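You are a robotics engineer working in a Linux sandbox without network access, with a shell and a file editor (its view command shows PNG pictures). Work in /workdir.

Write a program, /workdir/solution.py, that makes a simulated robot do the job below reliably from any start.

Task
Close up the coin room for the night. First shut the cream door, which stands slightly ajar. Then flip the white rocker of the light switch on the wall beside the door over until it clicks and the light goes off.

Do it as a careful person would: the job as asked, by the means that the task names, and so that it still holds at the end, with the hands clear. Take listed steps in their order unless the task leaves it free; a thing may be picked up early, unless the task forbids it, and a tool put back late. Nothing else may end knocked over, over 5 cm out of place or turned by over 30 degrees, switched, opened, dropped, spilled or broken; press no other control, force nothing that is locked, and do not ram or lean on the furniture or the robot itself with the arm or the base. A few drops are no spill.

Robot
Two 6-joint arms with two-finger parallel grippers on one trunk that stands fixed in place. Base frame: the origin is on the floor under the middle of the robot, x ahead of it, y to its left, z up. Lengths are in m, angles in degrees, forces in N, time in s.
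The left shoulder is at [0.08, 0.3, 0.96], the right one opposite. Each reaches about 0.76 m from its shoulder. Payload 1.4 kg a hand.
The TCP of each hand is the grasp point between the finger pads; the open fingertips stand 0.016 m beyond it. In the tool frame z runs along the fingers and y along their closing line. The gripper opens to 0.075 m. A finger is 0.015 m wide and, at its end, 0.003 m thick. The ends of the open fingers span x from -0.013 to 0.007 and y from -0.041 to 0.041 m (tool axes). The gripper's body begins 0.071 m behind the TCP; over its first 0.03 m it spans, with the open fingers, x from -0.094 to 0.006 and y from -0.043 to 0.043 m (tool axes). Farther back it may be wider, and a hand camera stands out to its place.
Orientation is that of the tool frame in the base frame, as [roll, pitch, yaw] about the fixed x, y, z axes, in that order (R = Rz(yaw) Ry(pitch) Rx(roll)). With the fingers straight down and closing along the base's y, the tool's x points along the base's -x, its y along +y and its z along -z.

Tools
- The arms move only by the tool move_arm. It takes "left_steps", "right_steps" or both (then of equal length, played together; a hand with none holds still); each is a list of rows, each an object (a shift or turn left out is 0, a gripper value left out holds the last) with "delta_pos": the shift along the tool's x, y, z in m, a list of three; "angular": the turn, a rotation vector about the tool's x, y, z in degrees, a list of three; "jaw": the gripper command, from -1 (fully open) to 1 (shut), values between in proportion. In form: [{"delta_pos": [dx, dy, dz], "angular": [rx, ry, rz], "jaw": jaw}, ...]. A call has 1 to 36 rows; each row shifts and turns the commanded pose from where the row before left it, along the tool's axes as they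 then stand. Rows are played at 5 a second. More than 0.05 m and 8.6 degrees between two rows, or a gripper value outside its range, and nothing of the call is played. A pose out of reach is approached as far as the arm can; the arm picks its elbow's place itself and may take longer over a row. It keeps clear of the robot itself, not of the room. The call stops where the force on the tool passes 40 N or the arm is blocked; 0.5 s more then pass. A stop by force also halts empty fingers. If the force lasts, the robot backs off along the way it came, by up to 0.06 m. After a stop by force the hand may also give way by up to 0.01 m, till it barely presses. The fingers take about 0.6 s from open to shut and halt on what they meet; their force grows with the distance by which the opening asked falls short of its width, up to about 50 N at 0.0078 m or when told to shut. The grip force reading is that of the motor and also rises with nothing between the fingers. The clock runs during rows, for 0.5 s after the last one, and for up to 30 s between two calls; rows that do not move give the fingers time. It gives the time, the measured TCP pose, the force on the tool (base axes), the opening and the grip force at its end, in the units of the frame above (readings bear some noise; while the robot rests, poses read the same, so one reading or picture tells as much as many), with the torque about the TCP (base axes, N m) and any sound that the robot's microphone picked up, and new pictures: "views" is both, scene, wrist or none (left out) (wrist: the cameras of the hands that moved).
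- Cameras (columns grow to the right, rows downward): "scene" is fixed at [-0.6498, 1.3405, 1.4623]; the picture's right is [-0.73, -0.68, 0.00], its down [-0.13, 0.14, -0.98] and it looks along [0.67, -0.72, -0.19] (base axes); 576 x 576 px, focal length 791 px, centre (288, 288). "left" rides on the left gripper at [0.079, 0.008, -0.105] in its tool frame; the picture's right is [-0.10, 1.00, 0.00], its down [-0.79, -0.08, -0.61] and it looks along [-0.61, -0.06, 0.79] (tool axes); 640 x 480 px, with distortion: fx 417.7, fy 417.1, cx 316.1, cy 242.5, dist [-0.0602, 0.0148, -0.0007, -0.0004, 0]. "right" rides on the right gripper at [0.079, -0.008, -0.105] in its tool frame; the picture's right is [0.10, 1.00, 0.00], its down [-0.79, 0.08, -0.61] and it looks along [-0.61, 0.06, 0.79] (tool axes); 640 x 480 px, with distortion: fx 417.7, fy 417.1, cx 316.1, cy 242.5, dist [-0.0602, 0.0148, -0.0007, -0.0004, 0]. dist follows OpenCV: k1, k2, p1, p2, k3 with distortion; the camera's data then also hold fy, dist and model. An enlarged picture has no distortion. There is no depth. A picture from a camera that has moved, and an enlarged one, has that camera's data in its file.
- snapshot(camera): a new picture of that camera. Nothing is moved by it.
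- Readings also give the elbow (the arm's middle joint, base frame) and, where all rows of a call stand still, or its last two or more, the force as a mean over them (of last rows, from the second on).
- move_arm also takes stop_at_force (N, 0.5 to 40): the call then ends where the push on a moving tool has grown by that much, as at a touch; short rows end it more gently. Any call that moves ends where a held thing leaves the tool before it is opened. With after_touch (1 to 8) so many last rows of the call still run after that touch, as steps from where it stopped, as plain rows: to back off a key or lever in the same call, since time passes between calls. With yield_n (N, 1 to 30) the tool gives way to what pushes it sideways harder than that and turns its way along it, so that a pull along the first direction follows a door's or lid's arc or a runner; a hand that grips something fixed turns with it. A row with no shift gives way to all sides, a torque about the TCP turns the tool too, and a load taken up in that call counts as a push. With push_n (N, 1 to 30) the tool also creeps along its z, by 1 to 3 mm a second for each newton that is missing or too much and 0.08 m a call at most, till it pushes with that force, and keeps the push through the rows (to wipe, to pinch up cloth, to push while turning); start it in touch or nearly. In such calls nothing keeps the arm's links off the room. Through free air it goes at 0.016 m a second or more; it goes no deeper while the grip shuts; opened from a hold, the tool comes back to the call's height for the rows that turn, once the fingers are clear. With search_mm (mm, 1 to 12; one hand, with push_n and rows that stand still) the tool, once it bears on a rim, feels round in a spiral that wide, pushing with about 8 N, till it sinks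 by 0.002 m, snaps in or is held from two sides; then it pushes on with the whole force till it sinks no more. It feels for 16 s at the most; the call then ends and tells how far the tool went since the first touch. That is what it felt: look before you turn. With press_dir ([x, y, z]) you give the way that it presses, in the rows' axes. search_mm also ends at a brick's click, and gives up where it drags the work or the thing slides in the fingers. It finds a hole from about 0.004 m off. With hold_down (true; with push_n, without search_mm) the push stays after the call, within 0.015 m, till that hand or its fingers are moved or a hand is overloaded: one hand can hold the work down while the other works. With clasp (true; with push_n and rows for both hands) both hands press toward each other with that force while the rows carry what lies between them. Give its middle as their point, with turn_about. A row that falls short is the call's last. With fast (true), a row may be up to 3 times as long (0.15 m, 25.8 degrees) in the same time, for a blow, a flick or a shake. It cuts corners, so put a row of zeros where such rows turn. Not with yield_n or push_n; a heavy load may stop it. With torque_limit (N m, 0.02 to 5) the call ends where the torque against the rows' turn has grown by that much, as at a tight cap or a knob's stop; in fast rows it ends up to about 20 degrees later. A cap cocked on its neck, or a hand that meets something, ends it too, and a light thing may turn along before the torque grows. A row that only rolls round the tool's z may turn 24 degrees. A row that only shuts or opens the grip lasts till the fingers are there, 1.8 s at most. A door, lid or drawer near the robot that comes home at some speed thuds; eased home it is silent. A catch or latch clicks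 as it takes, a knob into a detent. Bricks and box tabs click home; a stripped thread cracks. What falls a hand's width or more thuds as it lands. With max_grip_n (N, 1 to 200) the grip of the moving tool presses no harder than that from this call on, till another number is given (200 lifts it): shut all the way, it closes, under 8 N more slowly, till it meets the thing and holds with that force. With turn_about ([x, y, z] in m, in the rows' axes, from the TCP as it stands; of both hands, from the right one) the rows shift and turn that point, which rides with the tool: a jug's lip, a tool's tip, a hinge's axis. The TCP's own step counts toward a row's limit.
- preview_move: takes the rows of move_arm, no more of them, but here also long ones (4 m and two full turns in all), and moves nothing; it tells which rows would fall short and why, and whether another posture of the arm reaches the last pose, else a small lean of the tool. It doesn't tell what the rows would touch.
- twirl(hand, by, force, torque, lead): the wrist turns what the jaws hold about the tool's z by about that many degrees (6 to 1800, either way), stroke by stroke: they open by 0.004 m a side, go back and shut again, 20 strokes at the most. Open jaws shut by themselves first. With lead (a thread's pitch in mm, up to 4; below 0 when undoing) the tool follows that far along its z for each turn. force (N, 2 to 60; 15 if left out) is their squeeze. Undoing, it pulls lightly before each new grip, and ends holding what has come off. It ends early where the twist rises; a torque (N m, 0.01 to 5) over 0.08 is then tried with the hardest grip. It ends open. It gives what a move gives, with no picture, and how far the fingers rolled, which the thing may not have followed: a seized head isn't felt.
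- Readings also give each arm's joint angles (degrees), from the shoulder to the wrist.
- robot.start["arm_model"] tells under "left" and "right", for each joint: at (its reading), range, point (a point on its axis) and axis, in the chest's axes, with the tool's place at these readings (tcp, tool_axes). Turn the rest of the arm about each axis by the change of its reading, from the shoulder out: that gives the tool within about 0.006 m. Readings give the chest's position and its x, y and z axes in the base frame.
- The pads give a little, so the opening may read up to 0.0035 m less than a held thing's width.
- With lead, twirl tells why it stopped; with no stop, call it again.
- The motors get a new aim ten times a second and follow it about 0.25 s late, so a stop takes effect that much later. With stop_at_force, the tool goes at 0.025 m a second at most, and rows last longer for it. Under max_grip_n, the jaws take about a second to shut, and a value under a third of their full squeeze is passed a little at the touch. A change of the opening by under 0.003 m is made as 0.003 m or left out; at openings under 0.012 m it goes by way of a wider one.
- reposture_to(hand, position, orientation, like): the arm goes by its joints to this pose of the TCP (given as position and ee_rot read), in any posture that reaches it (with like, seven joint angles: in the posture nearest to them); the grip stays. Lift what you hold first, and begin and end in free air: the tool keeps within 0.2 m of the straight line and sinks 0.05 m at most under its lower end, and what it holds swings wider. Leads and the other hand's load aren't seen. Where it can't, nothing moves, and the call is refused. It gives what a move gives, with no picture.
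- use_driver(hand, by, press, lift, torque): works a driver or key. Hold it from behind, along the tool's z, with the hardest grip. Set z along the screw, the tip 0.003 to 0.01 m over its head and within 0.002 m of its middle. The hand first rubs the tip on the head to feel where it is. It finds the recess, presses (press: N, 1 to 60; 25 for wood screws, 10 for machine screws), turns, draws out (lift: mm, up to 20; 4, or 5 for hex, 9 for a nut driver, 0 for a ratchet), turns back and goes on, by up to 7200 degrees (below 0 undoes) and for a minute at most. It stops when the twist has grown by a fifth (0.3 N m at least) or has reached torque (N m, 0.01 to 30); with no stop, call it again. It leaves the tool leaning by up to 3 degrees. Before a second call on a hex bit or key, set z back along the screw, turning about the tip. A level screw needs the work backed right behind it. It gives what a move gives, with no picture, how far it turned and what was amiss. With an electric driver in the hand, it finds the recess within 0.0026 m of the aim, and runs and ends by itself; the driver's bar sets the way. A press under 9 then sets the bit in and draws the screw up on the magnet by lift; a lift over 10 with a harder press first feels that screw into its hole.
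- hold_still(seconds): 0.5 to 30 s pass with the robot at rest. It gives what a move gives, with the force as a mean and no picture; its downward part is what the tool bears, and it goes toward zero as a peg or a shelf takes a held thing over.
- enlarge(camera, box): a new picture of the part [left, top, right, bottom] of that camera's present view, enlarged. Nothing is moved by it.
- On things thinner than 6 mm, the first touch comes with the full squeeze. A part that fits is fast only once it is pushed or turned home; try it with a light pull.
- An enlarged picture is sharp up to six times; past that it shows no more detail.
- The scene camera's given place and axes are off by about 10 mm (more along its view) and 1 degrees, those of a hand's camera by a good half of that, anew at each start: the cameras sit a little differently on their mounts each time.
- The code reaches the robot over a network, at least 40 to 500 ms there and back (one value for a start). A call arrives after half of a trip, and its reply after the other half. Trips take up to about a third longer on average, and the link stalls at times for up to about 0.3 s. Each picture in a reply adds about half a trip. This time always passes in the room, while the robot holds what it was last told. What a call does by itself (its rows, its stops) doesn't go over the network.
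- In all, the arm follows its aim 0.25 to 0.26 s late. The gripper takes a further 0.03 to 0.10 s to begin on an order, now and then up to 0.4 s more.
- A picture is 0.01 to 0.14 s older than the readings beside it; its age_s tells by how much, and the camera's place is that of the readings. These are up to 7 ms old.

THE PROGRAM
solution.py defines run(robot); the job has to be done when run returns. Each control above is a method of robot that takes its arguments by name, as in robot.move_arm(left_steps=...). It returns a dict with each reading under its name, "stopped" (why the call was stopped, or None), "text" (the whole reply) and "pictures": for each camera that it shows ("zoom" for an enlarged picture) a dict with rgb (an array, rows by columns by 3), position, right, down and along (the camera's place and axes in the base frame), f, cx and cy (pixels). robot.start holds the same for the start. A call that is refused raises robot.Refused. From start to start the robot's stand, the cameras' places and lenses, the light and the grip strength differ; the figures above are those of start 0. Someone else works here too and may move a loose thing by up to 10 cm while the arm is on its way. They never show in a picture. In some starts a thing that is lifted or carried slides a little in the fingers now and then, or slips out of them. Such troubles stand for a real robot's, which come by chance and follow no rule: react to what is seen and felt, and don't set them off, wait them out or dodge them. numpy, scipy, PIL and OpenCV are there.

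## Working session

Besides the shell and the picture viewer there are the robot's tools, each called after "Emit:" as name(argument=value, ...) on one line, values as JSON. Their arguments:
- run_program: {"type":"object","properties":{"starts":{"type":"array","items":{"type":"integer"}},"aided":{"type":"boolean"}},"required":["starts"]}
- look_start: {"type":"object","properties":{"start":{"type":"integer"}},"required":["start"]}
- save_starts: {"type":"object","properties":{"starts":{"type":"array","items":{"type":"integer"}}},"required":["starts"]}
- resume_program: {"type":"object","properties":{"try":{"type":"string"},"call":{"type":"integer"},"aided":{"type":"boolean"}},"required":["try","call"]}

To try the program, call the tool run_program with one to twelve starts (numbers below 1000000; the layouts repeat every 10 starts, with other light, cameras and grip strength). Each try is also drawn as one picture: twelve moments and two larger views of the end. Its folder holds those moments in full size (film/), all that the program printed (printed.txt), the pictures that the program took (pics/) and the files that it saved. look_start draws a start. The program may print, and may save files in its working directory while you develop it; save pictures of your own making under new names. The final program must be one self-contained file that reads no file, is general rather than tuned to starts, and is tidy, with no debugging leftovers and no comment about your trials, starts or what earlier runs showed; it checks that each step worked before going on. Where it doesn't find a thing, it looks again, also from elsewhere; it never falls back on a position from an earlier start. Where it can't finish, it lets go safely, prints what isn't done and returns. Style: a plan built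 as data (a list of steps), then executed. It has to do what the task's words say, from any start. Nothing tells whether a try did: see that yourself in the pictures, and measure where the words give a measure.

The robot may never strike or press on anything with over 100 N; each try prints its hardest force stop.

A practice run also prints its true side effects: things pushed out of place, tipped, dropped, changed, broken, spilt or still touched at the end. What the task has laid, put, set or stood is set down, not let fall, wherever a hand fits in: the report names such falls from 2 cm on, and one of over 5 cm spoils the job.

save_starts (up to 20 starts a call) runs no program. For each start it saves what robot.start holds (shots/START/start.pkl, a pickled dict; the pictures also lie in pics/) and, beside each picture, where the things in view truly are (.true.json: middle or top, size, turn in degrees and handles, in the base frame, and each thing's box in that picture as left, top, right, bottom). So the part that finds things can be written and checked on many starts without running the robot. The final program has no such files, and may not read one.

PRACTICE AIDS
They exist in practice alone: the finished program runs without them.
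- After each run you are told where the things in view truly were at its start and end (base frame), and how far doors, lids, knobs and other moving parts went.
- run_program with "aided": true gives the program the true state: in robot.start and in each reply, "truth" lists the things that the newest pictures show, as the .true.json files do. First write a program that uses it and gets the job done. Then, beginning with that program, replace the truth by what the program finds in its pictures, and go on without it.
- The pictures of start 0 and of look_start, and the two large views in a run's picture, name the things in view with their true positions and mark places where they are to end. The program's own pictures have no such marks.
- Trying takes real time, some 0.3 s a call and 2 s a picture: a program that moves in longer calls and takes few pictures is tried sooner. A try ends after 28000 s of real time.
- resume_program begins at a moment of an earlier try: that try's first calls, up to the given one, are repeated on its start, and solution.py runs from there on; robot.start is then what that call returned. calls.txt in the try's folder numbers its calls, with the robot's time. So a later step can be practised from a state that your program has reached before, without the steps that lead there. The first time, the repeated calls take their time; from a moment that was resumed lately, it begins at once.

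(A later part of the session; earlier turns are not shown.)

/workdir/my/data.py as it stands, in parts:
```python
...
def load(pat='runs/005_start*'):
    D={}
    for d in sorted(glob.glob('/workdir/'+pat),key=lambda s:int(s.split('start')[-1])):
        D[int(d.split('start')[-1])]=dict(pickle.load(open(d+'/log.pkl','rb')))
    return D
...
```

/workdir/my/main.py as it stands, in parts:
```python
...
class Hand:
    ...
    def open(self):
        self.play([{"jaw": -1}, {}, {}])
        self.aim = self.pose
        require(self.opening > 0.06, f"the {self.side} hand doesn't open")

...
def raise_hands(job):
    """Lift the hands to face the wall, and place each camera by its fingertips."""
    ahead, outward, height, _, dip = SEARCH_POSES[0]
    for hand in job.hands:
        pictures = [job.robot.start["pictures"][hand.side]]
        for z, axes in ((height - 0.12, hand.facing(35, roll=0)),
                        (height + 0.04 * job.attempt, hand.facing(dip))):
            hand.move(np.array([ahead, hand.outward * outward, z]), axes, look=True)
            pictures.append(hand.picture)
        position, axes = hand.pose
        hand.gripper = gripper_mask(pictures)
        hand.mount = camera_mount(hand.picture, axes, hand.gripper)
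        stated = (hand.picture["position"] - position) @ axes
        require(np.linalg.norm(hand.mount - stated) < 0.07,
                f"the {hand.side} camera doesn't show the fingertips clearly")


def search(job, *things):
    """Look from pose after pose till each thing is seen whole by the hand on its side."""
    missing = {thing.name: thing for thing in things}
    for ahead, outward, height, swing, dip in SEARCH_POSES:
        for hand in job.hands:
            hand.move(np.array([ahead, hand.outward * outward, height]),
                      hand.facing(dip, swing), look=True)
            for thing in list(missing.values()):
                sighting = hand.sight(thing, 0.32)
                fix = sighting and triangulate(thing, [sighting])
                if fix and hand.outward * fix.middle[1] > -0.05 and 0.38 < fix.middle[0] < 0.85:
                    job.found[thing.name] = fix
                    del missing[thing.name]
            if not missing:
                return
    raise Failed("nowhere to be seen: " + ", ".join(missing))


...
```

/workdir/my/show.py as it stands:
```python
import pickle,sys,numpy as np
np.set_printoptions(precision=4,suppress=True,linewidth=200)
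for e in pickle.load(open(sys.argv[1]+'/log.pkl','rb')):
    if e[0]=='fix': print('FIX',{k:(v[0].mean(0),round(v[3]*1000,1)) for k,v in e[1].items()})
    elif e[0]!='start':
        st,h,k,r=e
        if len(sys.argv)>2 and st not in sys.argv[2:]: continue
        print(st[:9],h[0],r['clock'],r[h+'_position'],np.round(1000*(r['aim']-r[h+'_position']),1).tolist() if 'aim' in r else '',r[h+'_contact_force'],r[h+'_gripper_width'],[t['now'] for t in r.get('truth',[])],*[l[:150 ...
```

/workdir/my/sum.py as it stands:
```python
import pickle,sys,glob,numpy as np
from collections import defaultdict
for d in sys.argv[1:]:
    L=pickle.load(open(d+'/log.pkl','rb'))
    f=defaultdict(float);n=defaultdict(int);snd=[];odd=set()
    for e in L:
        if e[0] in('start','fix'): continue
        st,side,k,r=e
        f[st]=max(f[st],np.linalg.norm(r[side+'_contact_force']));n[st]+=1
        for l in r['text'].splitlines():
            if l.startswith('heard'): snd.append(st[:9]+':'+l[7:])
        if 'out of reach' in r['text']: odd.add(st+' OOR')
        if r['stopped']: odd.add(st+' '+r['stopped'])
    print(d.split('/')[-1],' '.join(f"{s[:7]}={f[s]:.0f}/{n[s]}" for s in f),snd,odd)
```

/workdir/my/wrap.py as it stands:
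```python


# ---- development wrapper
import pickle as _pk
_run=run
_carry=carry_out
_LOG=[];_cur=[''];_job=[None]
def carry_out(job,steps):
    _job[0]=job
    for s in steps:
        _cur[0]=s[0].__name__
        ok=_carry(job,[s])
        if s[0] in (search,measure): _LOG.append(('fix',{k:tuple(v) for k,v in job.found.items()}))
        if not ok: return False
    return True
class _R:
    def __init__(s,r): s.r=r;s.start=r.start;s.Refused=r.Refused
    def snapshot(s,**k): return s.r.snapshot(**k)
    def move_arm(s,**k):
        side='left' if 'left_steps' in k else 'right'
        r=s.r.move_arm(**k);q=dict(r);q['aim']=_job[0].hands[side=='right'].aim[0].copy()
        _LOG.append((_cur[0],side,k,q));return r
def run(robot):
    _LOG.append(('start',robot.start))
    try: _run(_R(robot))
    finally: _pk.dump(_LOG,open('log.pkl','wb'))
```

Emit:
run_program(starts=[1,3,8], aided=true)

```text
start 1: the program ran to its end; ended at 183 s after 115 calls; force stops 0; side effects: none; picture: runs/009_start1/film.png
truly, at the start (base frame, m): door middle [0.574, 0.45, 0.999], turned to 7.0 degrees (shut 0.0, open 100.0); light switch rocker middle [0.586, -0.25, 1.243], turned to 7.0 degrees (shut -7.0, open 7.0); door lever middle [0.539, 0.164, 1.021], turned to -0.0 degrees (shut 0.0, open 40.0)
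truly, at the end (base frame, m): door middle [0.621, 0.45, 0.999], turned to 0.1 degrees (shut 0.0, open 100.0); light switch rocker middle [0.586, -0.25, 1.243], turned to -6.9 degrees (shut -7.0, open 7.0); door lever middle [0.62, 0.161, 1.021], turned to -0.0 degrees (shut 0.0, open 40.0)
truly, parts that move: door turns from 0 (shut) to 100 (open) degrees: 7 at the start, -0 to 7 on the way, 0.1 at the end; light switch rocker turns from -7 (shut) to 7 (open) degrees: 7 at the start, -6.9 to 7 on the way, -6.9 at the end; door lever turns from 0 (shut) to 40 (open) degrees: -0 at the start, -0 to 37.4 on the way, -0 at the end
Done: raise the hands
test latch: the door isn't latched
Done: shut the door
Done: let go of the lever
Done: switch the light off
Done: draw the hand clear

start 3: the program ran to its end; ended at 187 s after 115 calls; force stops 0; side effects: none; picture: runs/009_start3/film.png
truly, at the start (base frame, m): door middle [0.624, 0.5, 0.999], turned to 7.0 degrees (shut 0.0, open 100.0); light switch rocker middle [0.636, -0.2, 1.243], turned to 7.0 degrees (shut -7.0, open 7.0); door lever middle [0.589, 0.214, 1.021], turned to -0.0 degrees (shut 0.0, open 40.0)
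truly, at the end (base frame, m): door middle [0.671, 0.5, 0.999], turned to 0.1 degrees (shut 0.0, open 100.0); light switch rocker middle [0.636, -0.2, 1.243], turned to -7.0 degrees (shut -7.0, open 7.0); door lever middle [0.67, 0.211, 1.021], turned to -0.0 degrees (shut 0.0, open 40.0)
truly, parts that move: door turns from 0 (shut) to 100 (open) degrees: 7 at the start, -0 to 7 on the way, 0.1 at the end; light switch rocker turns from -7 (shut) to 7 (open) degrees: 7 at the start, -7 to 7 on the way, -7 at the end; door lever turns from 0 (shut) to 40 (open) degrees: -0 at the start, -0 to 38.5 on the way, -0 at the end
Done: raise the hands
test latch: the door isn't latched
Done: shut the door
Done: let go of the lever
Done: switch the light off
Done: draw the hand clear

start 8: the program ran to its end; ended at 168 s after 113 calls; force stops 0; side effects: none; picture: runs/009_start8/film.png
truly, at the start (base frame, m): door middle [0.624, 0.45, 0.999], turned to 7.0 degrees (shut 0.0, open 100.0); light switch rocker middle [0.636, -0.25, 1.243], turned to 7.0 degrees (shut -7.0, open 7.0); door lever middle [0.589, 0.164, 1.021], turned to -0.0 degrees (shut 0.0, open 40.0)
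truly, at the end (base frame, m): door middle [0.671, 0.45, 0.999], turned to 0.1 degrees (shut 0.0, open 100.0); light switch rocker middle [0.636, -0.25, 1.243], turned to -6.9 degrees (shut -7.0, open 7.0); door lever middle [0.67, 0.161, 1.021], turned to -0.0 degrees (shut 0.0, open 40.0)
truly, parts that move: door turns from 0 (shut) to 100 (open) degrees: 7 at the start, 0 to 7 on the way, 0.1 at the end; light switch rocker turns from -7 (shut) to 7 (open) degrees: 7 at the start, -6.9 to 7 on the way, -6.9 at the end; door lever turns from 0 (shut) to 40 (open) degrees: -0 at the start, -0 to 36.4 on the way, -0 at the end
Done: raise the hands
test latch: the door isn't latched
Done: shut the door
Done: let go of the lever
Done: switch the light off
Done: draw the hand clear
```

```bash
cd /workdir && python3 my/sum.py runs/009_start*; python3 my/show.py runs/009_start1 ease_door_home test_latch press_rocker | grep -v FIX | cut -c1-170 | sed -n '9,75p'; sed -n 1,60p my/kin.py
```

```text
009_start1 raise_h=5/4 search=3/8 measure=5/12 grip_le=5/8 turn_le=3/2 ease_do=25/21 let_lev=23/4 test_la=20/16 let_go=7/10 press_r=21/27 ['ease_door:click', 'press_roc:click'] set()
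009_start3 raise_h=3/4 search=3/6 measure=6/12 grip_le=7/9 turn_le=4/2 ease_do=28/21 let_lev=24/4 test_la=26/16 let_go=9/10 press_r=19/28 ['ease_door:click', 'press_roc:click'] set()
009_start8 raise_h=2/4 search=3/7 measure=5/12 grip_le=6/8 turn_le=3/2 ease_do=26/20 let_lev=21/4 test_la=23/16 let_go=6/10 press_r=22/27 ['ease_door:click', 'press_roc:click'] set()
ease_door l 45.6 [0.513, 0.1984, 1.0299] [3.0, 1.1, -3.0] [-4.1, 0.5, 0.4] 0.0159 [2.5, 7.0, 3.4]
ease_door l 46.8 [0.5187, 0.1977, 1.0298] [3.3, 1.0, -2.9] [-8.2, 0.2, 0.2] 0.0159 [2.0, 7.0, 3.3]
ease_door l 48.0 [0.5248, 0.197, 1.0299] [3.2, 1.0, -3.0] [-4.9, -0.5, -0.7] 0.0159 [1.5, 7.0, 3.3]
ease_door l 49.1 [0.5268, 0.1971, 1.0296] [7.2, 0.2, -2.7] [-13.3, 1.8, 0.4] 0.0159 [1.4, 7.0, 3.3]
ease_door l 50.3 [0.5277, 0.1971, 1.0287] [12.3, 0.3, -1.8] [-23.1, 4.4, 0.9] 0.0159 [1.4, 7.0, 3.5]
ease_door l 51.3 [0.5278, 0.1972, 1.0284] [13.9, 0.2, -1.5] [-23.7, 4.3, 2.1] 0.0159 [1.4, 7.0, 3.6]
ease_door l 52.3 [0.5278, 0.1972, 1.0283] [13.9, 0.2, -1.4] [-24.4, 3.2, 2.0] 0.0159 [1.4, 7.0, 3.7]
test_latc l 56.5 [0.5273, 0.1971, 1.0302] [10.4, 0.7, 4.8] [-17.8, 0.7, 2.0] 0.0159 [1.4, 7.0, 2.8]
test_latc l 57.7 [0.5272, 0.1971, 1.0306] [6.5, 0.7, 4.4] [-10.5, -2.1, 2.5] 0.0159 [1.4, 7.0, 2.7]
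test_latc l 58.8 [0.5263, 0.1971, 1.0329] [3.4, 0.7, 2.1] [-6.8, -1.3, 2.0] 0.0159 [1.4, 7.0, 1.2]
test_latc l 60.0 [0.5254, 0.197, 1.0347] [0.3, 0.8, 0.3] [1.4, -4.6, 1.7] 0.0159 [1.5, 7.0, -0.0]
test_latc l 61.2 [0.5229, 0.1968, 1.0347] [-1.2, 1.0, 0.3] [2.3, -2.7, 0.9] 0.0159 [1.7, 7.0, -0.0]
test_latc l 62.3 [0.5199, 0.1967, 1.0349] [-2.2, 1.1, 0.1] [6.3, -4.9, -0.1] 0.0159 [1.9, 7.0, -0.0]
test_latc l 63.5 [0.5164, 0.1965, 1.0349] [-2.7, 1.3, 0.1] [3.3, -2.5, 0.1] 0.0159 [2.2, 7.0, -0.0]
test_latc l 64.7 [0.5128, 0.1961, 1.0348] [-3.1, 1.7, 0.2] [4.3, -2.0, 0.1] 0.0159 [2.5, 7.0, -0.0]
test_latc l 66.5 [0.5233, 0.1973, 1.0344] [4.3, 0.5, 0.6] [-6.3, 0.1, 0.3] 0.0159 [1.7, 7.0, -0.0]
ease_door l 100.0 [0.528, 0.1787, 0.9924] [4.4, -2.2, -4.1] [-4.1, 2.1, 2.5] 0.0153 [1.6, 7.0, 37.1]
ease_door l 101.3 [0.5332, 0.1785, 0.9925] [5.2, -0.6, -4.2] [-4.6, 0.3, 1.9] 0.0153 [1.2, 7.0, 37.3]
ease_door l 102.5 [0.5388, 0.1778, 0.9924] [5.6, -0.1, -4.1] [-5.5, -0.5, 1.0] 0.0153 [0.7, 7.0, 37.4]
ease_door l 103.7 [0.5451, 0.1773, 0.9923] [5.3, -0.3, -4.0] [-7.1, 0.0, 2.3] 0.0153 [0.2, 7.0, 37.4] heard: click
ease_door l 104.9 [0.5471, 0.1774, 0.9921] [7.3, -0.4, -3.8] [-8.9, 1.0, 1.7] 0.0153 [-0.0, 7.0, 37.4]
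ease_door l 105.8 [0.5474, 0.1775, 0.9919] [9.7, -0.4, -3.6] [-13.4, 1.3, 1.5] 0.0153 [-0.0, 7.0, 37.4]
test_latc l 117.2 [0.5466, 0.1923, 1.0341] [6.5, 1.8, 3.9] [-4.5, -1.5, -0.9] 0.0153 [-0.0, 7.0, -0.0]
test_latc l 118.4 [0.5461, 0.1921, 1.0344] [3.0, 2.0, 3.6] [1.7, -3.5, 0.4] 0.0153 [-0.0, 7.0, -0.0]
test_latc l 119.6 [0.5441, 0.1924, 1.0348] [1.0, 1.7, 3.2] [4.6, -3.8, 0.3] 0.0153 [0.1, 7.0, -0.0]
test_latc l 120.8 [0.5438, 0.1911, 1.0351] [-2.7, 3.0, 2.9] [9.8, -4.0, -0.2] 0.0153 [0.1, 7.0, -0.0]
test_latc l 122.0 [0.5429, 0.1895, 1.0356] [-5.8, 4.6, 2.4] [15.6, -5.0, -1.0] 0.0153 [0.1, 7.0, -0.0]
test_latc l 123.2 [0.5426, 0.1891, 1.0359] [-9.5, 5.0, 2.1] [19.0, -5.3, -2.4] 0.0153 [0.2, 7.0, -0.0]
test_latc l 124.8 [0.544, 0.1909, 1.0347] [2.9, 3.2, 3.3] [0.3, -0.3, -2.2] 0.0153 [0.1, 7.0, -0.0]
press_roc r 147.7 [0.5039, -0.2829, 1.2547] [1.0, 0.7, 3.3] [-2.2, -1.3, -2.9] 0.0 [0.1, 7.0, -0.0]
press_roc r 150.1 [0.5471, -0.2493, 1.2304] [1.9, 1.9, 3.8] [-4.1, -1.8, -2.4] 0.0 [0.1, 7.0, -0.0]
press_roc r 151.1 [0.5495, -0.2487, 1.2295] [2.0, 1.3, 4.7] [-4.9, -2.0, -2.9] 0.0 [0.1, 7.0, -0.0]
press_roc r 152.1 [0.5516, -0.248, 1.2304] [2.4, 0.6, 3.8] [-3.6, -2.4, -1.5] 0.0 [0.1, 7.0, -0.0]
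press_roc r 153.1 [0.5538, -0.248, 1.2312] [2.7, 0.6, 3.0] [-4.3, -0.8, -3.6] 0.0 [0.1, 7.0, -0.0]
press_roc r 154.1 [0.5565, -0.2476, 1.231] [2.5, 0.2, 3.2] [-3.0, -1.3, -1.7] 0.0 [0.1, 7.0, -0.0]
press_roc r 155.1 [0.5586, -0.2476, 1.2315] [2.9, 0.2, 2.7] [-2.8, -1.2, -0.3] 0.0 [0.1, 7.0, -0.0]
press_roc r 156.1 [0.5613, -0.2473, 1.2315] [2.7, -0.1, 2.7] [-5.0, -0.8, -3.1] 0.0 [0.1, 7.0, -0.0]
press_roc r 157.1 [0.5636, -0.2468, 1.2312] [2.9, -0.6, 3.0] [-4.3, 0.0, -1.4] 0.0 [0.1, 7.0, -0.0]
press_roc r 158.0 [0.5656, -0.2472, 1.2315] [3.4, -0.2, 2.7] [-7.0, -1.0, -3.0] 0.0 [0.1, 7.0, -0.0]
press_roc r 159.0 [0.566, -0.2473, 1.2314] [5.5, -0.1, 2.8] [-11.1, -0.6, -4.7] 0.0 [0.1, 7.0, -0.0]
press_roc r 159.9 [0.5661, -0.2472, 1.2314] [7.9, -0.2, 2.8] [-11.5, -1.2, -2.6] 0.0 [0.1, 7.0, -0.0]
press_roc r 160.9 [0.5664, -0.2471, 1.2316] [10.1, -0.3, 2.6] [-13.8, -0.4, -6.0] 0.0 [0.1, 7.0, -0.0]
press_roc r 161.9 [0.5667, -0.2472, 1.2315] [12.3, -0.2, 2.7] [-17.8, 0.0, -5.3] 0.0 [0.1, 7.0, -0.0]
press_roc r 162.8 [0.5669, -0.2473, 1.2315] [13.8, -0.1, 2.7] [-19.7, -0.6, -6.2] 0.0 [0.1, 7.0, -0.0]
press_roc r 164.6 [0.5505, -0.2488, 1.2283] [-2.5, 0.7, 2.6] [5.3, 1.8, 1.1] 0.0 [0.1, 7.0, -0.0]
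press_roc r 166.8 [0.547, -0.2472, 1.2658] [-1.5, 1.2, 4.1] [-2.8, -1.3, -2.5] 0.0 [0.1, 7.0, -0.0]
press_roc r 167.8 [0.5467, -0.2478, 1.2704] [1.3, 1.8, -0.5] [-2.7, -1.7, -3.1] 0.0 [0.1, 7.0, -0.0]
press_roc r 169.0 [0.5489, -0.248, 1.2694] [1.6, 2.0, 0.5] [-6.1, -2.6, -5.6] 0.0 [0.1, 7.0, -0.0]
press_roc r 170.1 [0.5511, -0.2472, 1.2704] [1.9, 1.2, -0.5] [-4.6, -1.8, -4.4] 0.0 [0.1, 7.0, -0.0]
press_roc r 171.1 [0.5538, -0.2468, 1.2697] [1.7, 0.8, 0.2] [-4.7, -0.7, -2.9] 0.0 [0.1, 7.0, -0.0]
press_roc r 172.1 [0.5559, -0.2461, 1.2703] [2.1, 0.1, -0.4] [-4.2, -1.4, -3.8] 0.0 [0.1, 7.0, -0.0]
press_roc r 173.1 [0.5586, -0.2459, 1.27] [1.9, -0.1, -0.1] [-3.7, -0.3, -3.7] 0.0 [0.1, 7.0, -0.0]
press_roc r 174.1 [0.5607, -0.2451, 1.2694] [2.3, -0.9, 0.5] [-4.5, -0.3, -3.9] 0.0 [0.1, 7.0, -0.0]
press_roc r 175.1 [0.5626, -0.2452, 1.2701] [2.9, -0.8, -0.2] [-5.7, -0.1, -4.4] 0.0 [0.1, 2.6, -0.0]
press_roc r 176.0 [0.565, -0.2454, 1.27] [3.0, -0.6, -0.1] [-4.9, -0.5, -3.7] 0.0 [0.1, -6.9, -0.0] heard: click
press_roc r 177.4 [0.5508, -0.2469, 1.2658] [-2.8, 0.2, 1.4] [3.9, 0.4, 1.9] 0.0 [0.1, -6.9, -0.0]
import pickle,numpy as np
from scipy.spatial.transform import Rotation as Ro
from scipy.optimize import least_squares
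np.set_printoptions(precision=3,suppress=True,linewidth=200)
M=pickle.load(open('/workdir/shots/0/start.pkl','rb'))['arm_model']
FWD=np.array([[0,0,1.],[0,1,0],[-1,0,0]])
def rot(a,deg): return Ro.from_rotvec(np.array(a,float)/np.linalg.norm(a)*np.radians(deg)).as_matrix()
def fk(h,q):
    m=M[h];R=np.eye(3);t=np.zeros(3);pts=[]
    for a,p,q0,qi in zip(m['axis'],m['point'],m['at'],q):
        pts.append(R@p+t+[0,0,.96])
        if np.linalg.norm(a)<.5: continue
        Q=rot(a,qi-q0);t=t+R@(np.array(p)-Q@p);R=R@Q
    return R@m['tcp']+t+[0,0,.96],R@np.array(m['tool_axes']).T,pts
def ik(h,p,R):
    idx=[0,1,3,4,5,6];rg=np.array(M[h]['range'])[idx]
    def full(x): q=np.zeros(7);q[idx]=x;return q
    def f(x):
        a,B,_=fk(h,full(x));return np.r_[(a-p)*1000,Ro.from_matrix(B@R.T).as_rotvec(degrees=True)*3]
    s=least_squares(f,[0,-10,130,-10,90,0],bounds=(rg[:,0],rg[:,1]))
    return s.x.round(0),round(np.linalg.norm(s.fun),1),fk(h,full(s.x))[2][3]
def ori(yaw,pitch,roll): return rot([0,0,1],yaw)@rot([0,1,0],pitch)@rot([1,0,0],roll)@FWD
if __name__=='__main__':
    for h,p,o in [('left',(.36,.28,1.06),(-7,0,90)),('left',(.34,.28,1.06),(0,10,90)),('left',(.32,.28,1.02),(0,15,90)),('left',(.32,.28,1.10),(0,15,90)),('left',(.32,.28,.97),(0,15,90)),('left',(.32,.28,1.0),(0,20,90)),('left',(.36,.2,1.04),(0,10,90)),('left',(.36,.2,1.02),(0,0,90)),('left',(.40,.2,1.02),(0,0,90)),('left',(.465,.2,1.02),(0,10,90)),('left',(.465,.19,.975),(0,0,50)),('left',(.6,.22,.975),(0,0,50)),
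      ('right',(.34,-.3,1.2),(0,0,-90)),('right',(.34,-.3,1.2),(-15,0,-90)),('right',(.34,-.3,1.2),(-30,0,-90)),('right',(.34,-.3,1.12),(-15,0,-90)),('right',(.34,-.3,1.28),(-15,0,-90)),('right',(.63,-.2,1.265),(0,0,-90)),('right',(.63,-.2,1.265),(0,0,90)),('right',(.67,-.15,1.3),(0,0,90))]:
        print(h,p,o,*ik(h,np.array(p),ori(*o)))
```

```bash
cd /workdir && python3 - <<'EOF'
s=open('/workdir/my/main.py').read()
s=s.replace("np.array([ahead, hand.outward * outward, z])","_D + np.array([ahead, hand.outward * outward, z])")
s=s.replace("np.array([ahead, hand.outward * outward, height])","_D + np.array([ahead, hand.outward * outward, height])")
assert s.count("_D +")==2
w=open('/workdir/my/wrap.py').read()
w=w.replace("    _LOG.append(('start',robot.start))","""    global _D
    g=np.random.default_rng(int(robot.start['pictures']['scene']['rgb'].astype(int).sum()))
    _D=np.array([g.choice([-.05,.05]),g.choice([-.1,-.05,.05,.1]),g.choice([-.05,0,.05])]);print('shift',_D)
    _LOG.append(('start',robot.start))""")
open('/workdir/solution.py','w').write(s+w)
EOF
python3 -c "import solution"
```

```text
(no output)
```

Emit:
run_program(starts=[20,21,22,23,24,25,26,27,28,29,30,31], aided=true)

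```text
start 20: the program ran to its end; ended at 112 s after 70 calls; force stops 0; side effects: none; picture: runs/010_start20/film.png
truly, at the start (base frame, m): door middle [0.624, 0.5, 0.999], turned to 7.0 degrees (shut 0.0, open 100.0); light switch rocker middle [0.636, -0.2, 1.243], turned to 7.0 degrees (shut -7.0, open 7.0); door lever middle [0.589, 0.214, 1.021], turned to -0.0 degrees (shut 0.0, open 40.0)
truly, at the end (base frame, m): door middle [0.671, 0.5, 0.999], turned to 0.1 degrees (shut 0.0, open 100.0); light switch rocker middle [0.636, -0.2, 1.243], turned to -6.9 degrees (shut -7.0, open 7.0); door lever middle [0.671, 0.211, 1.021], turned to -0.0 degrees (shut 0.0, open 40.0)
truly, parts that move: door turns from 0 (shut) to 100 (open) degrees: 7 at the start, -0 to 7 on the way, 0.1 at the end; light switch rocker turns from -7 (shut) to 7 (open) degrees: 7 at the start, -6.9 to 7 on the way, -6.9 at the end; door lever turns from 0 (shut) to 40 (open) degrees: -0 at the start, -0 to 38.8 on the way, -0 at the end
shift [ 0.05 -0.05  0.  ]
Done: raise the hands
Done: shut the door
Done: let go of the lever
Done: switch the light off
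Done: draw the hand clear

start 21: the program ran to its end; ended at 109 s after 70 calls; force stops 0; side effects: none; picture: runs/010_start21/film.png
truly, at the start (base frame, m): door middle [0.574, 0.45, 0.999], turned to 7.0 degrees (shut 0.0, open 100.0); light switch rocker middle [0.586, -0.25, 1.243], turned to 7.0 degrees (shut -7.0, open 7.0); door lever middle [0.539, 0.164, 1.021], turned to -0.0 degrees (shut 0.0, open 40.0)
truly, at the end (base frame, m): door middle [0.621, 0.45, 0.999], turned to 0.1 degrees (shut 0.0, open 100.0); light switch rocker middle [0.586, -0.25, 1.243], turned to -6.9 degrees (shut -7.0, open 7.0); door lever middle [0.621, 0.161, 1.021], turned to -0.0 degrees (shut 0.0, open 40.0)
truly, parts that move: door turns from 0 (shut) to 100 (open) degrees: 7 at the start, -0 to 7 on the way, 0.1 at the end; light switch rocker turns from -7 (shut) to 7 (open) degrees: 7 at the start, -6.9 to 7 on the way, -6.9 at the end; door lever turns from 0 (shut) to 40 (open) degrees: -0 at the start, -0 to 38.1 on the way, -0 at the end
shift [ 0.05 -0.05  0.  ]
Done: raise the hands
Done: shut the door
Done: let go of the lever
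Done: switch the light off
Done: draw the hand clear

start 22: the program ran to its end; ended at 135 s after 76 calls; force stops 0; side effects: none; picture: runs/010_start22/film.png
truly, at the start (base frame, m): door middle [0.624, 0.45, 0.999], turned to 7.0 degrees (shut 0.0, open 100.0); light switch rocker middle [0.636, -0.25, 1.243], turned to 7.0 degrees (shut -7.0, open 7.0); door lever middle [0.589, 0.164, 1.021], turned to -0.0 degrees (shut 0.0, open 40.0)
truly, at the end (base frame, m): door middle [0.671, 0.45, 0.999], turned to 0.1 degrees (shut 0.0, open 100.0); light switch rocker middle [0.636, -0.25, 1.243], turned to -7.0 degrees (shut -7.0, open 7.0)
truly, parts that move: door turns from 0 (shut) to 100 (open) degrees: 7 at the start, -0 to 7 on the way, 0.1 at the end; light switch rocker turns from -7 (shut) to 7 (open) degrees: 7 at the start, -7 to 7 on the way, -7 at the end; door lever turns from 0 (shut) to 40 (open) degrees: -0 at the start, -0 to 35.3 on the way, -0 at the end
shift [-0.05  0.05  0.  ]
Done: raise the hands
Done: shut the door
Done: let go of the lever
Done: switch the light off
Done: draw the hand clear

start 23: the program ran to its end; ended at 133 s after 74 calls; force stops 0; side effects: none; picture: runs/010_start23/film.png
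truly, at the start (base frame, m): door middle [0.624, 0.5, 0.999], turned to 7.0 degrees (shut 0.0, open 100.0); light switch rocker middle [0.636, -0.2, 1.243], turned to 7.0 degrees (shut -7.0, open 7.0); door lever middle [0.589, 0.214, 1.021], turned to -0.0 degrees (shut 0.0, open 40.0)
truly, at the end (base frame, m): door middle [0.671, 0.5, 0.999], turned to 0.1 degrees (shut 0.0, open 100.0); light switch rocker middle [0.636, -0.2, 1.243], turned to -6.9 degrees (shut -7.0, open 7.0); door lever middle [0.67, 0.211, 1.021], turned to -0.0 degrees (shut 0.0, open 40.0)
truly, parts that move: door turns from 0 (shut) to 100 (open) degrees: 7 at the start, -0 to 7 on the way, 0.1 at the end; light switch rocker turns from -7 (shut) to 7 (open) degrees: 7 at the start, -6.9 to 7 on the way, -6.9 at the end; door lever turns from 0 (shut) to 40 (open) degrees: -0 at the start, -0 to 34.2 on the way, -0 at the end
shift [-0.05 -0.1  -0.05]
Done: raise the hands
Done: shut the door
Done: let go of the lever
Done: switch the light off
Done: draw the hand clear

start 24: the program ran to its end; ended at 144 s after 52 calls; force stops 0; side effects: none; picture: runs/010_start24/film.png
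truly, at the start (base frame, m): door middle [0.574, 0.45, 0.999], turned to 7.0 degrees (shut 0.0, open 100.0); light switch rocker middle [0.586, -0.25, 1.243], turned to 7.0 degrees (shut -7.0, open 7.0); door lever middle [0.539, 0.164, 1.021], turned to -0.0 degrees (shut 0.0, open 40.0)
truly, at the end (base frame, m): door middle [0.574, 0.45, 0.999], turned to 7.0 degrees (shut 0.0, open 100.0); light switch rocker middle [0.586, -0.25, 1.243], turned to 7.0 degrees (shut -7.0, open 7.0); door lever middle [0.539, 0.164, 1.021], turned to -0.0 degrees (shut 0.0, open 40.0)
truly, parts that move: door turns from 0 (shut) to 100 (open) degrees: 7 at the start, 7 to 7 on the way, 7 at the end; light switch rocker turns from -7 (shut) to 7 (open) degrees: 7 at the start, 7 to 7 on the way, 7 at the end; door lever turns from 0 (shut) to 40 (open) degrees: -0 at the start, -0 to -0 on the way, -0 at the end
shift [-0.05  0.1  -0.05]
Done: raise the hands
search: nowhere to be seen: light switch
search: nowhere to be seen: light switch
search: nowhere to be seen: light switch
Not done: shut the door; let go of the lever; switch the light off; draw the hand clear

start 25: the program ran to its end; ended at 144 s after 52 calls; force stops 0; side effects: none; picture: runs/010_start25/film.png
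truly, at the start (base frame, m): door middle [0.624, 0.45, 0.999], turned to 7.0 degrees (shut 0.0, open 100.0); light switch rocker middle [0.636, -0.25, 1.243], turned to 7.0 degrees (shut -7.0, open 7.0); door lever middle [0.589, 0.164, 1.021], turned to -0.0 degrees (shut 0.0, open 40.0)
truly, at the end (base frame, m): door middle [0.624, 0.45, 0.999], turned to 7.0 degrees (shut 0.0, open 100.0); light switch rocker middle [0.636, -0.25, 1.243], turned to 7.0 degrees (shut -7.0, open 7.0); door lever middle [0.589, 0.164, 1.021], turned to -0.0 degrees (shut 0.0, open 40.0)
truly, parts that move: door turns from 0 (shut) to 100 (open) degrees: 7 at the start, 7 to 7 on the way, 7 at the end; light switch rocker turns from -7 (shut) to 7 (open) degrees: 7 at the start, 7 to 7 on the way, 7 at the end; door lever turns from 0 (shut) to 40 (open) degrees: -0 at the start, -0 to -0 on the way, -0 at the end
shift [-0.05  0.1  -0.05]
Done: raise the hands
search: nowhere to be seen: light switch
search: nowhere to be seen: light switch
search: nowhere to be seen: light switch
Not done: shut the door; let go of the lever; switch the light off; draw the hand clear

start 26: the program ran to its end; ended at 102 s after 66 calls; force stops 0; side effects: none; picture: runs/010_start26/film.png
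truly, at the start (base frame, m): door middle [0.624, 0.5, 0.999], turned to 7.0 degrees (shut 0.0, open 100.0); light switch rocker middle [0.636, -0.2, 1.243], turned to 7.0 degrees (shut -7.0, open 7.0); door lever middle [0.589, 0.214, 1.021], turned to -0.0 degrees (shut 0.0, open 40.0)
truly, at the end (base frame, m): door middle [0.671, 0.5, 0.999], turned to 0.1 degrees (shut 0.0, open 100.0); light switch rocker middle [0.636, -0.2, 1.243], turned to -7.0 degrees (shut -7.0, open 7.0); door lever middle [0.671, 0.211, 1.021], turned to -0.0 degrees (shut 0.0, open 40.0)
truly, parts that move: door turns from 0 (shut) to 100 (open) degrees: 7 at the start, -0 to 7 on the way, 0.1 at the end; light switch rocker turns from -7 (shut) to 7 (open) degrees: 7 at the start, -7 to 7 on the way, -7 at the end; door lever turns from 0 (shut) to 40 (open) degrees: -0 at the start, -0 to 38.1 on the way, -0 at the end
shift [ 0.05 -0.05  0.  ]
Done: raise the hands
Done: shut the door
Done: let go of the lever
Done: switch the light off
Done: draw the hand clear

start 27: the program ran to its end; ended at 132 s after 52 calls; force stops 0; side effects: none; picture: runs/010_start27/film.png
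truly, at the start (base frame, m): door middle [0.574, 0.45, 0.999], turned to 7.0 degrees (shut 0.0, open 100.0); light switch rocker middle [0.586, -0.25, 1.243], turned to 7.0 degrees (shut -7.0, open 7.0); door lever middle [0.539, 0.164, 1.021], turned to -0.0 degrees (shut 0.0, open 40.0)
truly, at the end (base frame, m): door middle [0.574, 0.45, 0.999], turned to 7.0 degrees (shut 0.0, open 100.0); light switch rocker middle [0.586, -0.25, 1.243], turned to 7.0 degrees (shut -7.0, open 7.0); door lever middle [0.539, 0.164, 1.021], turned to -0.0 degrees (shut 0.0, open 40.0)
truly, parts that move: door turns from 0 (shut) to 100 (open) degrees: 7 at the start, 7 to 7 on the way, 7 at the end; light switch rocker turns from -7 (shut) to 7 (open) degrees: 7 at the start, 7 to 7 on the way, 7 at the end; door lever turns from 0 (shut) to 40 (open) degrees: -0 at the start, -0 to -0 on the way, -0 at the end
shift [-0.05  0.1   0.  ]
Done: raise the hands
search: nowhere to be seen: light switch
search: nowhere to be seen: light switch
search: nowhere to be seen: light switch
Not done: shut the door; let go of the lever; switch the light off; draw the hand clear

start 28: the program ran to its end; ended at 108 s after 65 calls; force stops 0; side effects: none; picture: runs/010_start28/film.png
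truly, at the start (base frame, m): door middle [0.624, 0.45, 0.999], turned to 7.0 degrees (shut 0.0, open 100.0); light switch rocker middle [0.636, -0.25, 1.243], turned to 7.0 degrees (shut -7.0, open 7.0); door lever middle [0.589, 0.164, 1.021], turned to -0.0 degrees (shut 0.0, open 40.0)
truly, at the end (base frame, m): door middle [0.671, 0.45, 0.999], turned to 0.1 degrees (shut 0.0, open 100.0); light switch rocker middle [0.636, -0.25, 1.243], turned to -7.0 degrees (shut -7.0, open 7.0)
truly, parts that move: door turns from 0 (shut) to 100 (open) degrees: 7 at the start, -0 to 7 on the way, 0.1 at the end; light switch rocker turns from -7 (shut) to 7 (open) degrees: 7 at the start, -7 to 7 on the way, -7 at the end; door lever turns from 0 (shut) to 40 (open) degrees: -0 at the start, -0 to 36.9 on the way, -0 at the end
shift [-0.05 -0.05  0.  ]
Done: raise the hands
Done: shut the door
Done: let go of the lever
Done: switch the light off
Done: draw the hand clear

start 29: the program ran to its end; ended at 121 s after 71 calls; force stops 0; side effects: none; picture: runs/010_start29/film.png
truly, at the start (base frame, m): door middle [0.624, 0.5, 0.999], turned to 7.0 degrees (shut 0.0, open 100.0); light switch rocker middle [0.636, -0.2, 1.243], turned to 7.0 degrees (shut -7.0, open 7.0); door lever middle [0.589, 0.214, 1.021], turned to -0.0 degrees (shut 0.0, open 40.0)
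truly, at the end (base frame, m): door middle [0.671, 0.5, 0.999], turned to 0.1 degrees (shut 0.0, open 100.0); light switch rocker middle [0.636, -0.2, 1.243], turned to -6.9 degrees (shut -7.0, open 7.0); door lever middle [0.671, 0.211, 1.021], turned to -0.0 degrees (shut 0.0, open 40.0)
truly, parts that move: door turns from 0 (shut) to 100 (open) degrees: 7 at the start, -0 to 7 on the way, 0.1 at the end; light switch rocker turns from -7 (shut) to 7 (open) degrees: 7 at the start, -6.9 to 7 on the way, -6.9 at the end; door lever turns from 0 (shut) to 40 (open) degrees: -0 at the start, -0 to 39.3 on the way, -0 at the end
shift [-0.05 -0.1  -0.05]
Done: raise the hands
Done: shut the door
Done: let go of the lever
Done: switch the light off
Done: draw the hand clear

start 30: the program ran to its end; ended at 104 s after 66 calls; force stops 0; side effects: none; picture: runs/010_start30/film.png
truly, at the start (base frame, m): door middle [0.624, 0.5, 0.999], turned to 7.0 degrees (shut 0.0, open 100.0); light switch rocker middle [0.636, -0.2, 1.243], turned to 7.0 degrees (shut -7.0, open 7.0); door lever middle [0.589, 0.214, 1.021], turned to -0.0 degrees (shut 0.0, open 40.0)
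truly, at the end (base frame, m): door middle [0.671, 0.5, 0.999], turned to 0.1 degrees (shut 0.0, open 100.0); light switch rocker middle [0.636, -0.2, 1.243], turned to -6.9 degrees (shut -7.0, open 7.0); door lever middle [0.671, 0.211, 1.021], turned to -0.0 degrees (shut 0.0, open 40.0)
truly, parts that move: door turns from 0 (shut) to 100 (open) degrees: 7 at the start, 0 to 7 on the way, 0.1 at the end; light switch rocker turns from -7 (shut) to 7 (open) degrees: 7 at the start, -6.9 to 7 on the way, -6.9 at the end; door lever turns from 0 (shut) to 40 (open) degrees: -0 at the start, -0 to 38.6 on the way, -0 at the end
shift [ 0.05  0.05 -0.05]
Done: raise the hands
Done: shut the door
Done: let go of the lever
Done: switch the light off
Done: draw the hand clear

start 31: the program ran to its end; ended at 140 s after 73 calls; force stops 0; side effects: none; picture: runs/010_start31/film.png
truly, at the start (base frame, m): door middle [0.574, 0.45, 0.999], turned to 7.0 degrees (shut 0.0, open 100.0); light switch rocker middle [0.586, -0.25, 1.243], turned to 7.0 degrees (shut -7.0, open 7.0); door lever middle [0.539, 0.164, 1.021], turned to -0.0 degrees (shut 0.0, open 40.0)
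truly, at the end (base frame, m): door middle [0.621, 0.45, 0.999], turned to 0.1 degrees (shut 0.0, open 100.0); light switch rocker middle [0.586, -0.25, 1.243], turned to -6.9 degrees (shut -7.0, open 7.0)
truly, parts that move: door turns from 0 (shut) to 100 (open) degrees: 7 at the start, -0 to 7 on the way, 0.1 at the end; light switch rocker turns from -7 (shut) to 7 (open) degrees: 7 at the start, -6.9 to 7 on the way, -6.9 at the end; door lever turns from 0 (shut) to 40 (open) degrees: -0 at the start, -0 to 37.6 on the way, -0 at the end
shift [-0.05  0.05  0.  ]
Done: raise the hands
Done: shut the door
Done: let go of the lever
Done: switch the light off
Done: draw the hand clear
```

```bash
cd /workdir && python3 my/sum.py runs/010_start*; python3 my/show.py runs/010_start25 search | head -14 | cut -c1-260; python3 - <<'EOF'
import pickle,numpy as np,cv2
L=pickle.load(open('/workdir/runs/010_start25/log.pkl','rb'))
ims=[e[3]['pictures']['right']['rgb'] for e in L if e[0]=='search' and e[1]=='right'][:8]
ims=[cv2.resize(np.rot90(i,1).copy(),None,fx=.6,fy=.6) for i in ims]
cv2.imwrite('/workdir/my/v.png',np.vstack([np.hstack(ims[:4]),np.hstack(ims[4:])])[...,::-1])
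EOF
```

```text
010_start20 raise_h=3/4 search=3/8 measure=5/8 grip_le=5/4 turn_le=5/1 ease_do=21/16 let_lev=16/2 test_la=20/7 let_go=6/6 press_r=10/12 ['ease_door:click', 'press_roc:click'] set()
010_start21 raise_h=4/4 search=4/9 measure=5/8 grip_le=7/4 turn_le=4/1 ease_do=22/17 let_lev=16/2 test_la=18/7 let_go=5/6 press_r=8/10 ['ease_door:click', 'let_lever:thud', 'press_roc:click'] set()
010_start22 raise_h=3/4 search=4/16 measure=7/8 grip_le=6/4 turn_le=3/1 ease_do=20/16 let_lev=15/2 test_la=18/7 let_go=5/6 press_r=10/10 ['ease_door:click', 'press_roc:click'] set()
010_start23 raise_h=3/4 search=5/11 measure=6/9 grip_le=5/4 turn_le=4/1 ease_do=18/16 let_lev=17/2 test_la=21/7 let_go=6/6 press_r=11/12 ['ease_door:click', 'press_roc:click'] set()
010_start24 raise_h=4/4 search=14/48 [] {'search OOR'}
010_start25 raise_h=4/4 search=5/48 [] {'search OOR'}
010_start26 raise_h=3/4 search=3/4 measure=6/8 grip_le=5/4 turn_le=4/1 ease_do=20/16 let_lev=17/2 test_la=19/7 let_go=4/6 press_r=11/12 ['ease_door:click', 'let_lever:thud', 'press_roc:click'] set()
010_start27 raise_h=4/4 search=5/48 [] set()
010_start28 raise_h=3/4 search=3/4 measure=6/8 grip_le=7/4 turn_le=4/1 ease_do=21/16 let_lev=18/2 test_la=20/7 let_go=6/6 press_r=11/11 ['ease_door:click', 'press_roc:click'] set()
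010_start29 raise_h=4/4 search=4/9 measure=7/9 grip_le=6/4 turn_le=1/1 ease_do=18/16 let_lev=15/2 test_la=20/7 let_go=8/6 press_r=12/11 ['ease_door:click', 'press_roc:click'] set()
010_start30 raise_h=4/4 search=3/5 measure=5/8 grip_le=7/4 turn_le=0/1 ease_do=23/16 let_lev=15/2 test_la=18/7 let_go=5/6 press_r=13/11 ['ease_door:click', 'press_roc:click'] set()
010_start31 raise_h=3/4 search=6/12 measure=5/8 grip_le=6/4 turn_le=5/1 ease_do=18/17 let_lev=17/2 test_la=19/7 let_go=5/6 press_r=9/10 ['ease_door:click', 'let_lever:thud', 'press_roc:click'] set()
search l 15.5 [0.2693, 0.4007, 1.1297] [0.7, -0.7, 0.3] [0.1, -1.3, 1.0] 0.075 [7.0, 7.0, -0.0]
search r 17.1 [0.2706, -0.2014, 1.1312] [-0.6, 1.4, -1.2] [1.0, 1.5, 1.8] 0.075 [7.0, 7.0, -0.0]
search l 19.6 [0.2704, 0.4019, 1.0139] [-0.4, -1.9, -3.9] [-0.5, 2.8, 1.7] 0.075 [7.0, 7.0, -0.0]
search r 22.1 [0.269, -0.1999, 1.0128] [1.0, -0.1, -2.8] [-2.0, 0.1, 1.4] 0.075 [7.0, 7.0, -0.0]
search l 25.7 [0.2692, 0.401, 1.2457] [0.8, -1.0, 4.3] [1.5, -1.6, -2.5] 0.075 [7.0, 7.0]
search r 29.4 [0.2709, -0.2014, 1.2457] [-0.9, 1.4, 4.3] [-0.6, -0.9, -3.0] 0.075 [7.0, 7.0]
search l 32.0 [0.268, 0.4593, 1.1315] [2.0, 0.7, -1.5] [1.6, -0.3, 2.4] 0.075 [7.0, 7.0]
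search r 34.6 [0.271, -0.2596, 1.1293] [-1.0, -0.4, 0.7] [-1.4, 0.0, 0.9] 0.075 [7.0, 7.0]
search l 37.0 [0.27, 0.46, 1.0121] [0.0, -0.0, -2.1] [0.8, -1.8, 2.2] 0.075 [7.0, 7.0, -0.0]
search r 39.5 [0.2708, -0.2585, 1.0128] [-0.8, -1.5, -2.8] [0.3, 2.5, 0.8] 0.075 [7.0, 7.0, -0.0]
search l 41.8 [0.2691, 0.4006, 0.9474] [0.9, -0.6, 2.6] [1.7, -2.4, -1.6] 0.075 [7.0, 7.0, -0.0]
search r 44.0 [0.2704, -0.201, 0.9519] [-0.4, 1.0, -1.9] [0.5, 3.7, 0.5] 0.075 [7.0, 7.0, -0.0]
search l 47.8 [0.2715, 0.3191, 1.1842] [-1.5, 0.9, 5.8] [-1.5, 1.1, -2.5] 0.075 [7.0, 7.0, -0.0]
search r 51.6 [0.2705, -0.1215, 1.1894] [-0.5, 1.5, 0.6] [1.2, -1.5, 0.7] 0.075 [7.0, 7.0, -0.0]
```

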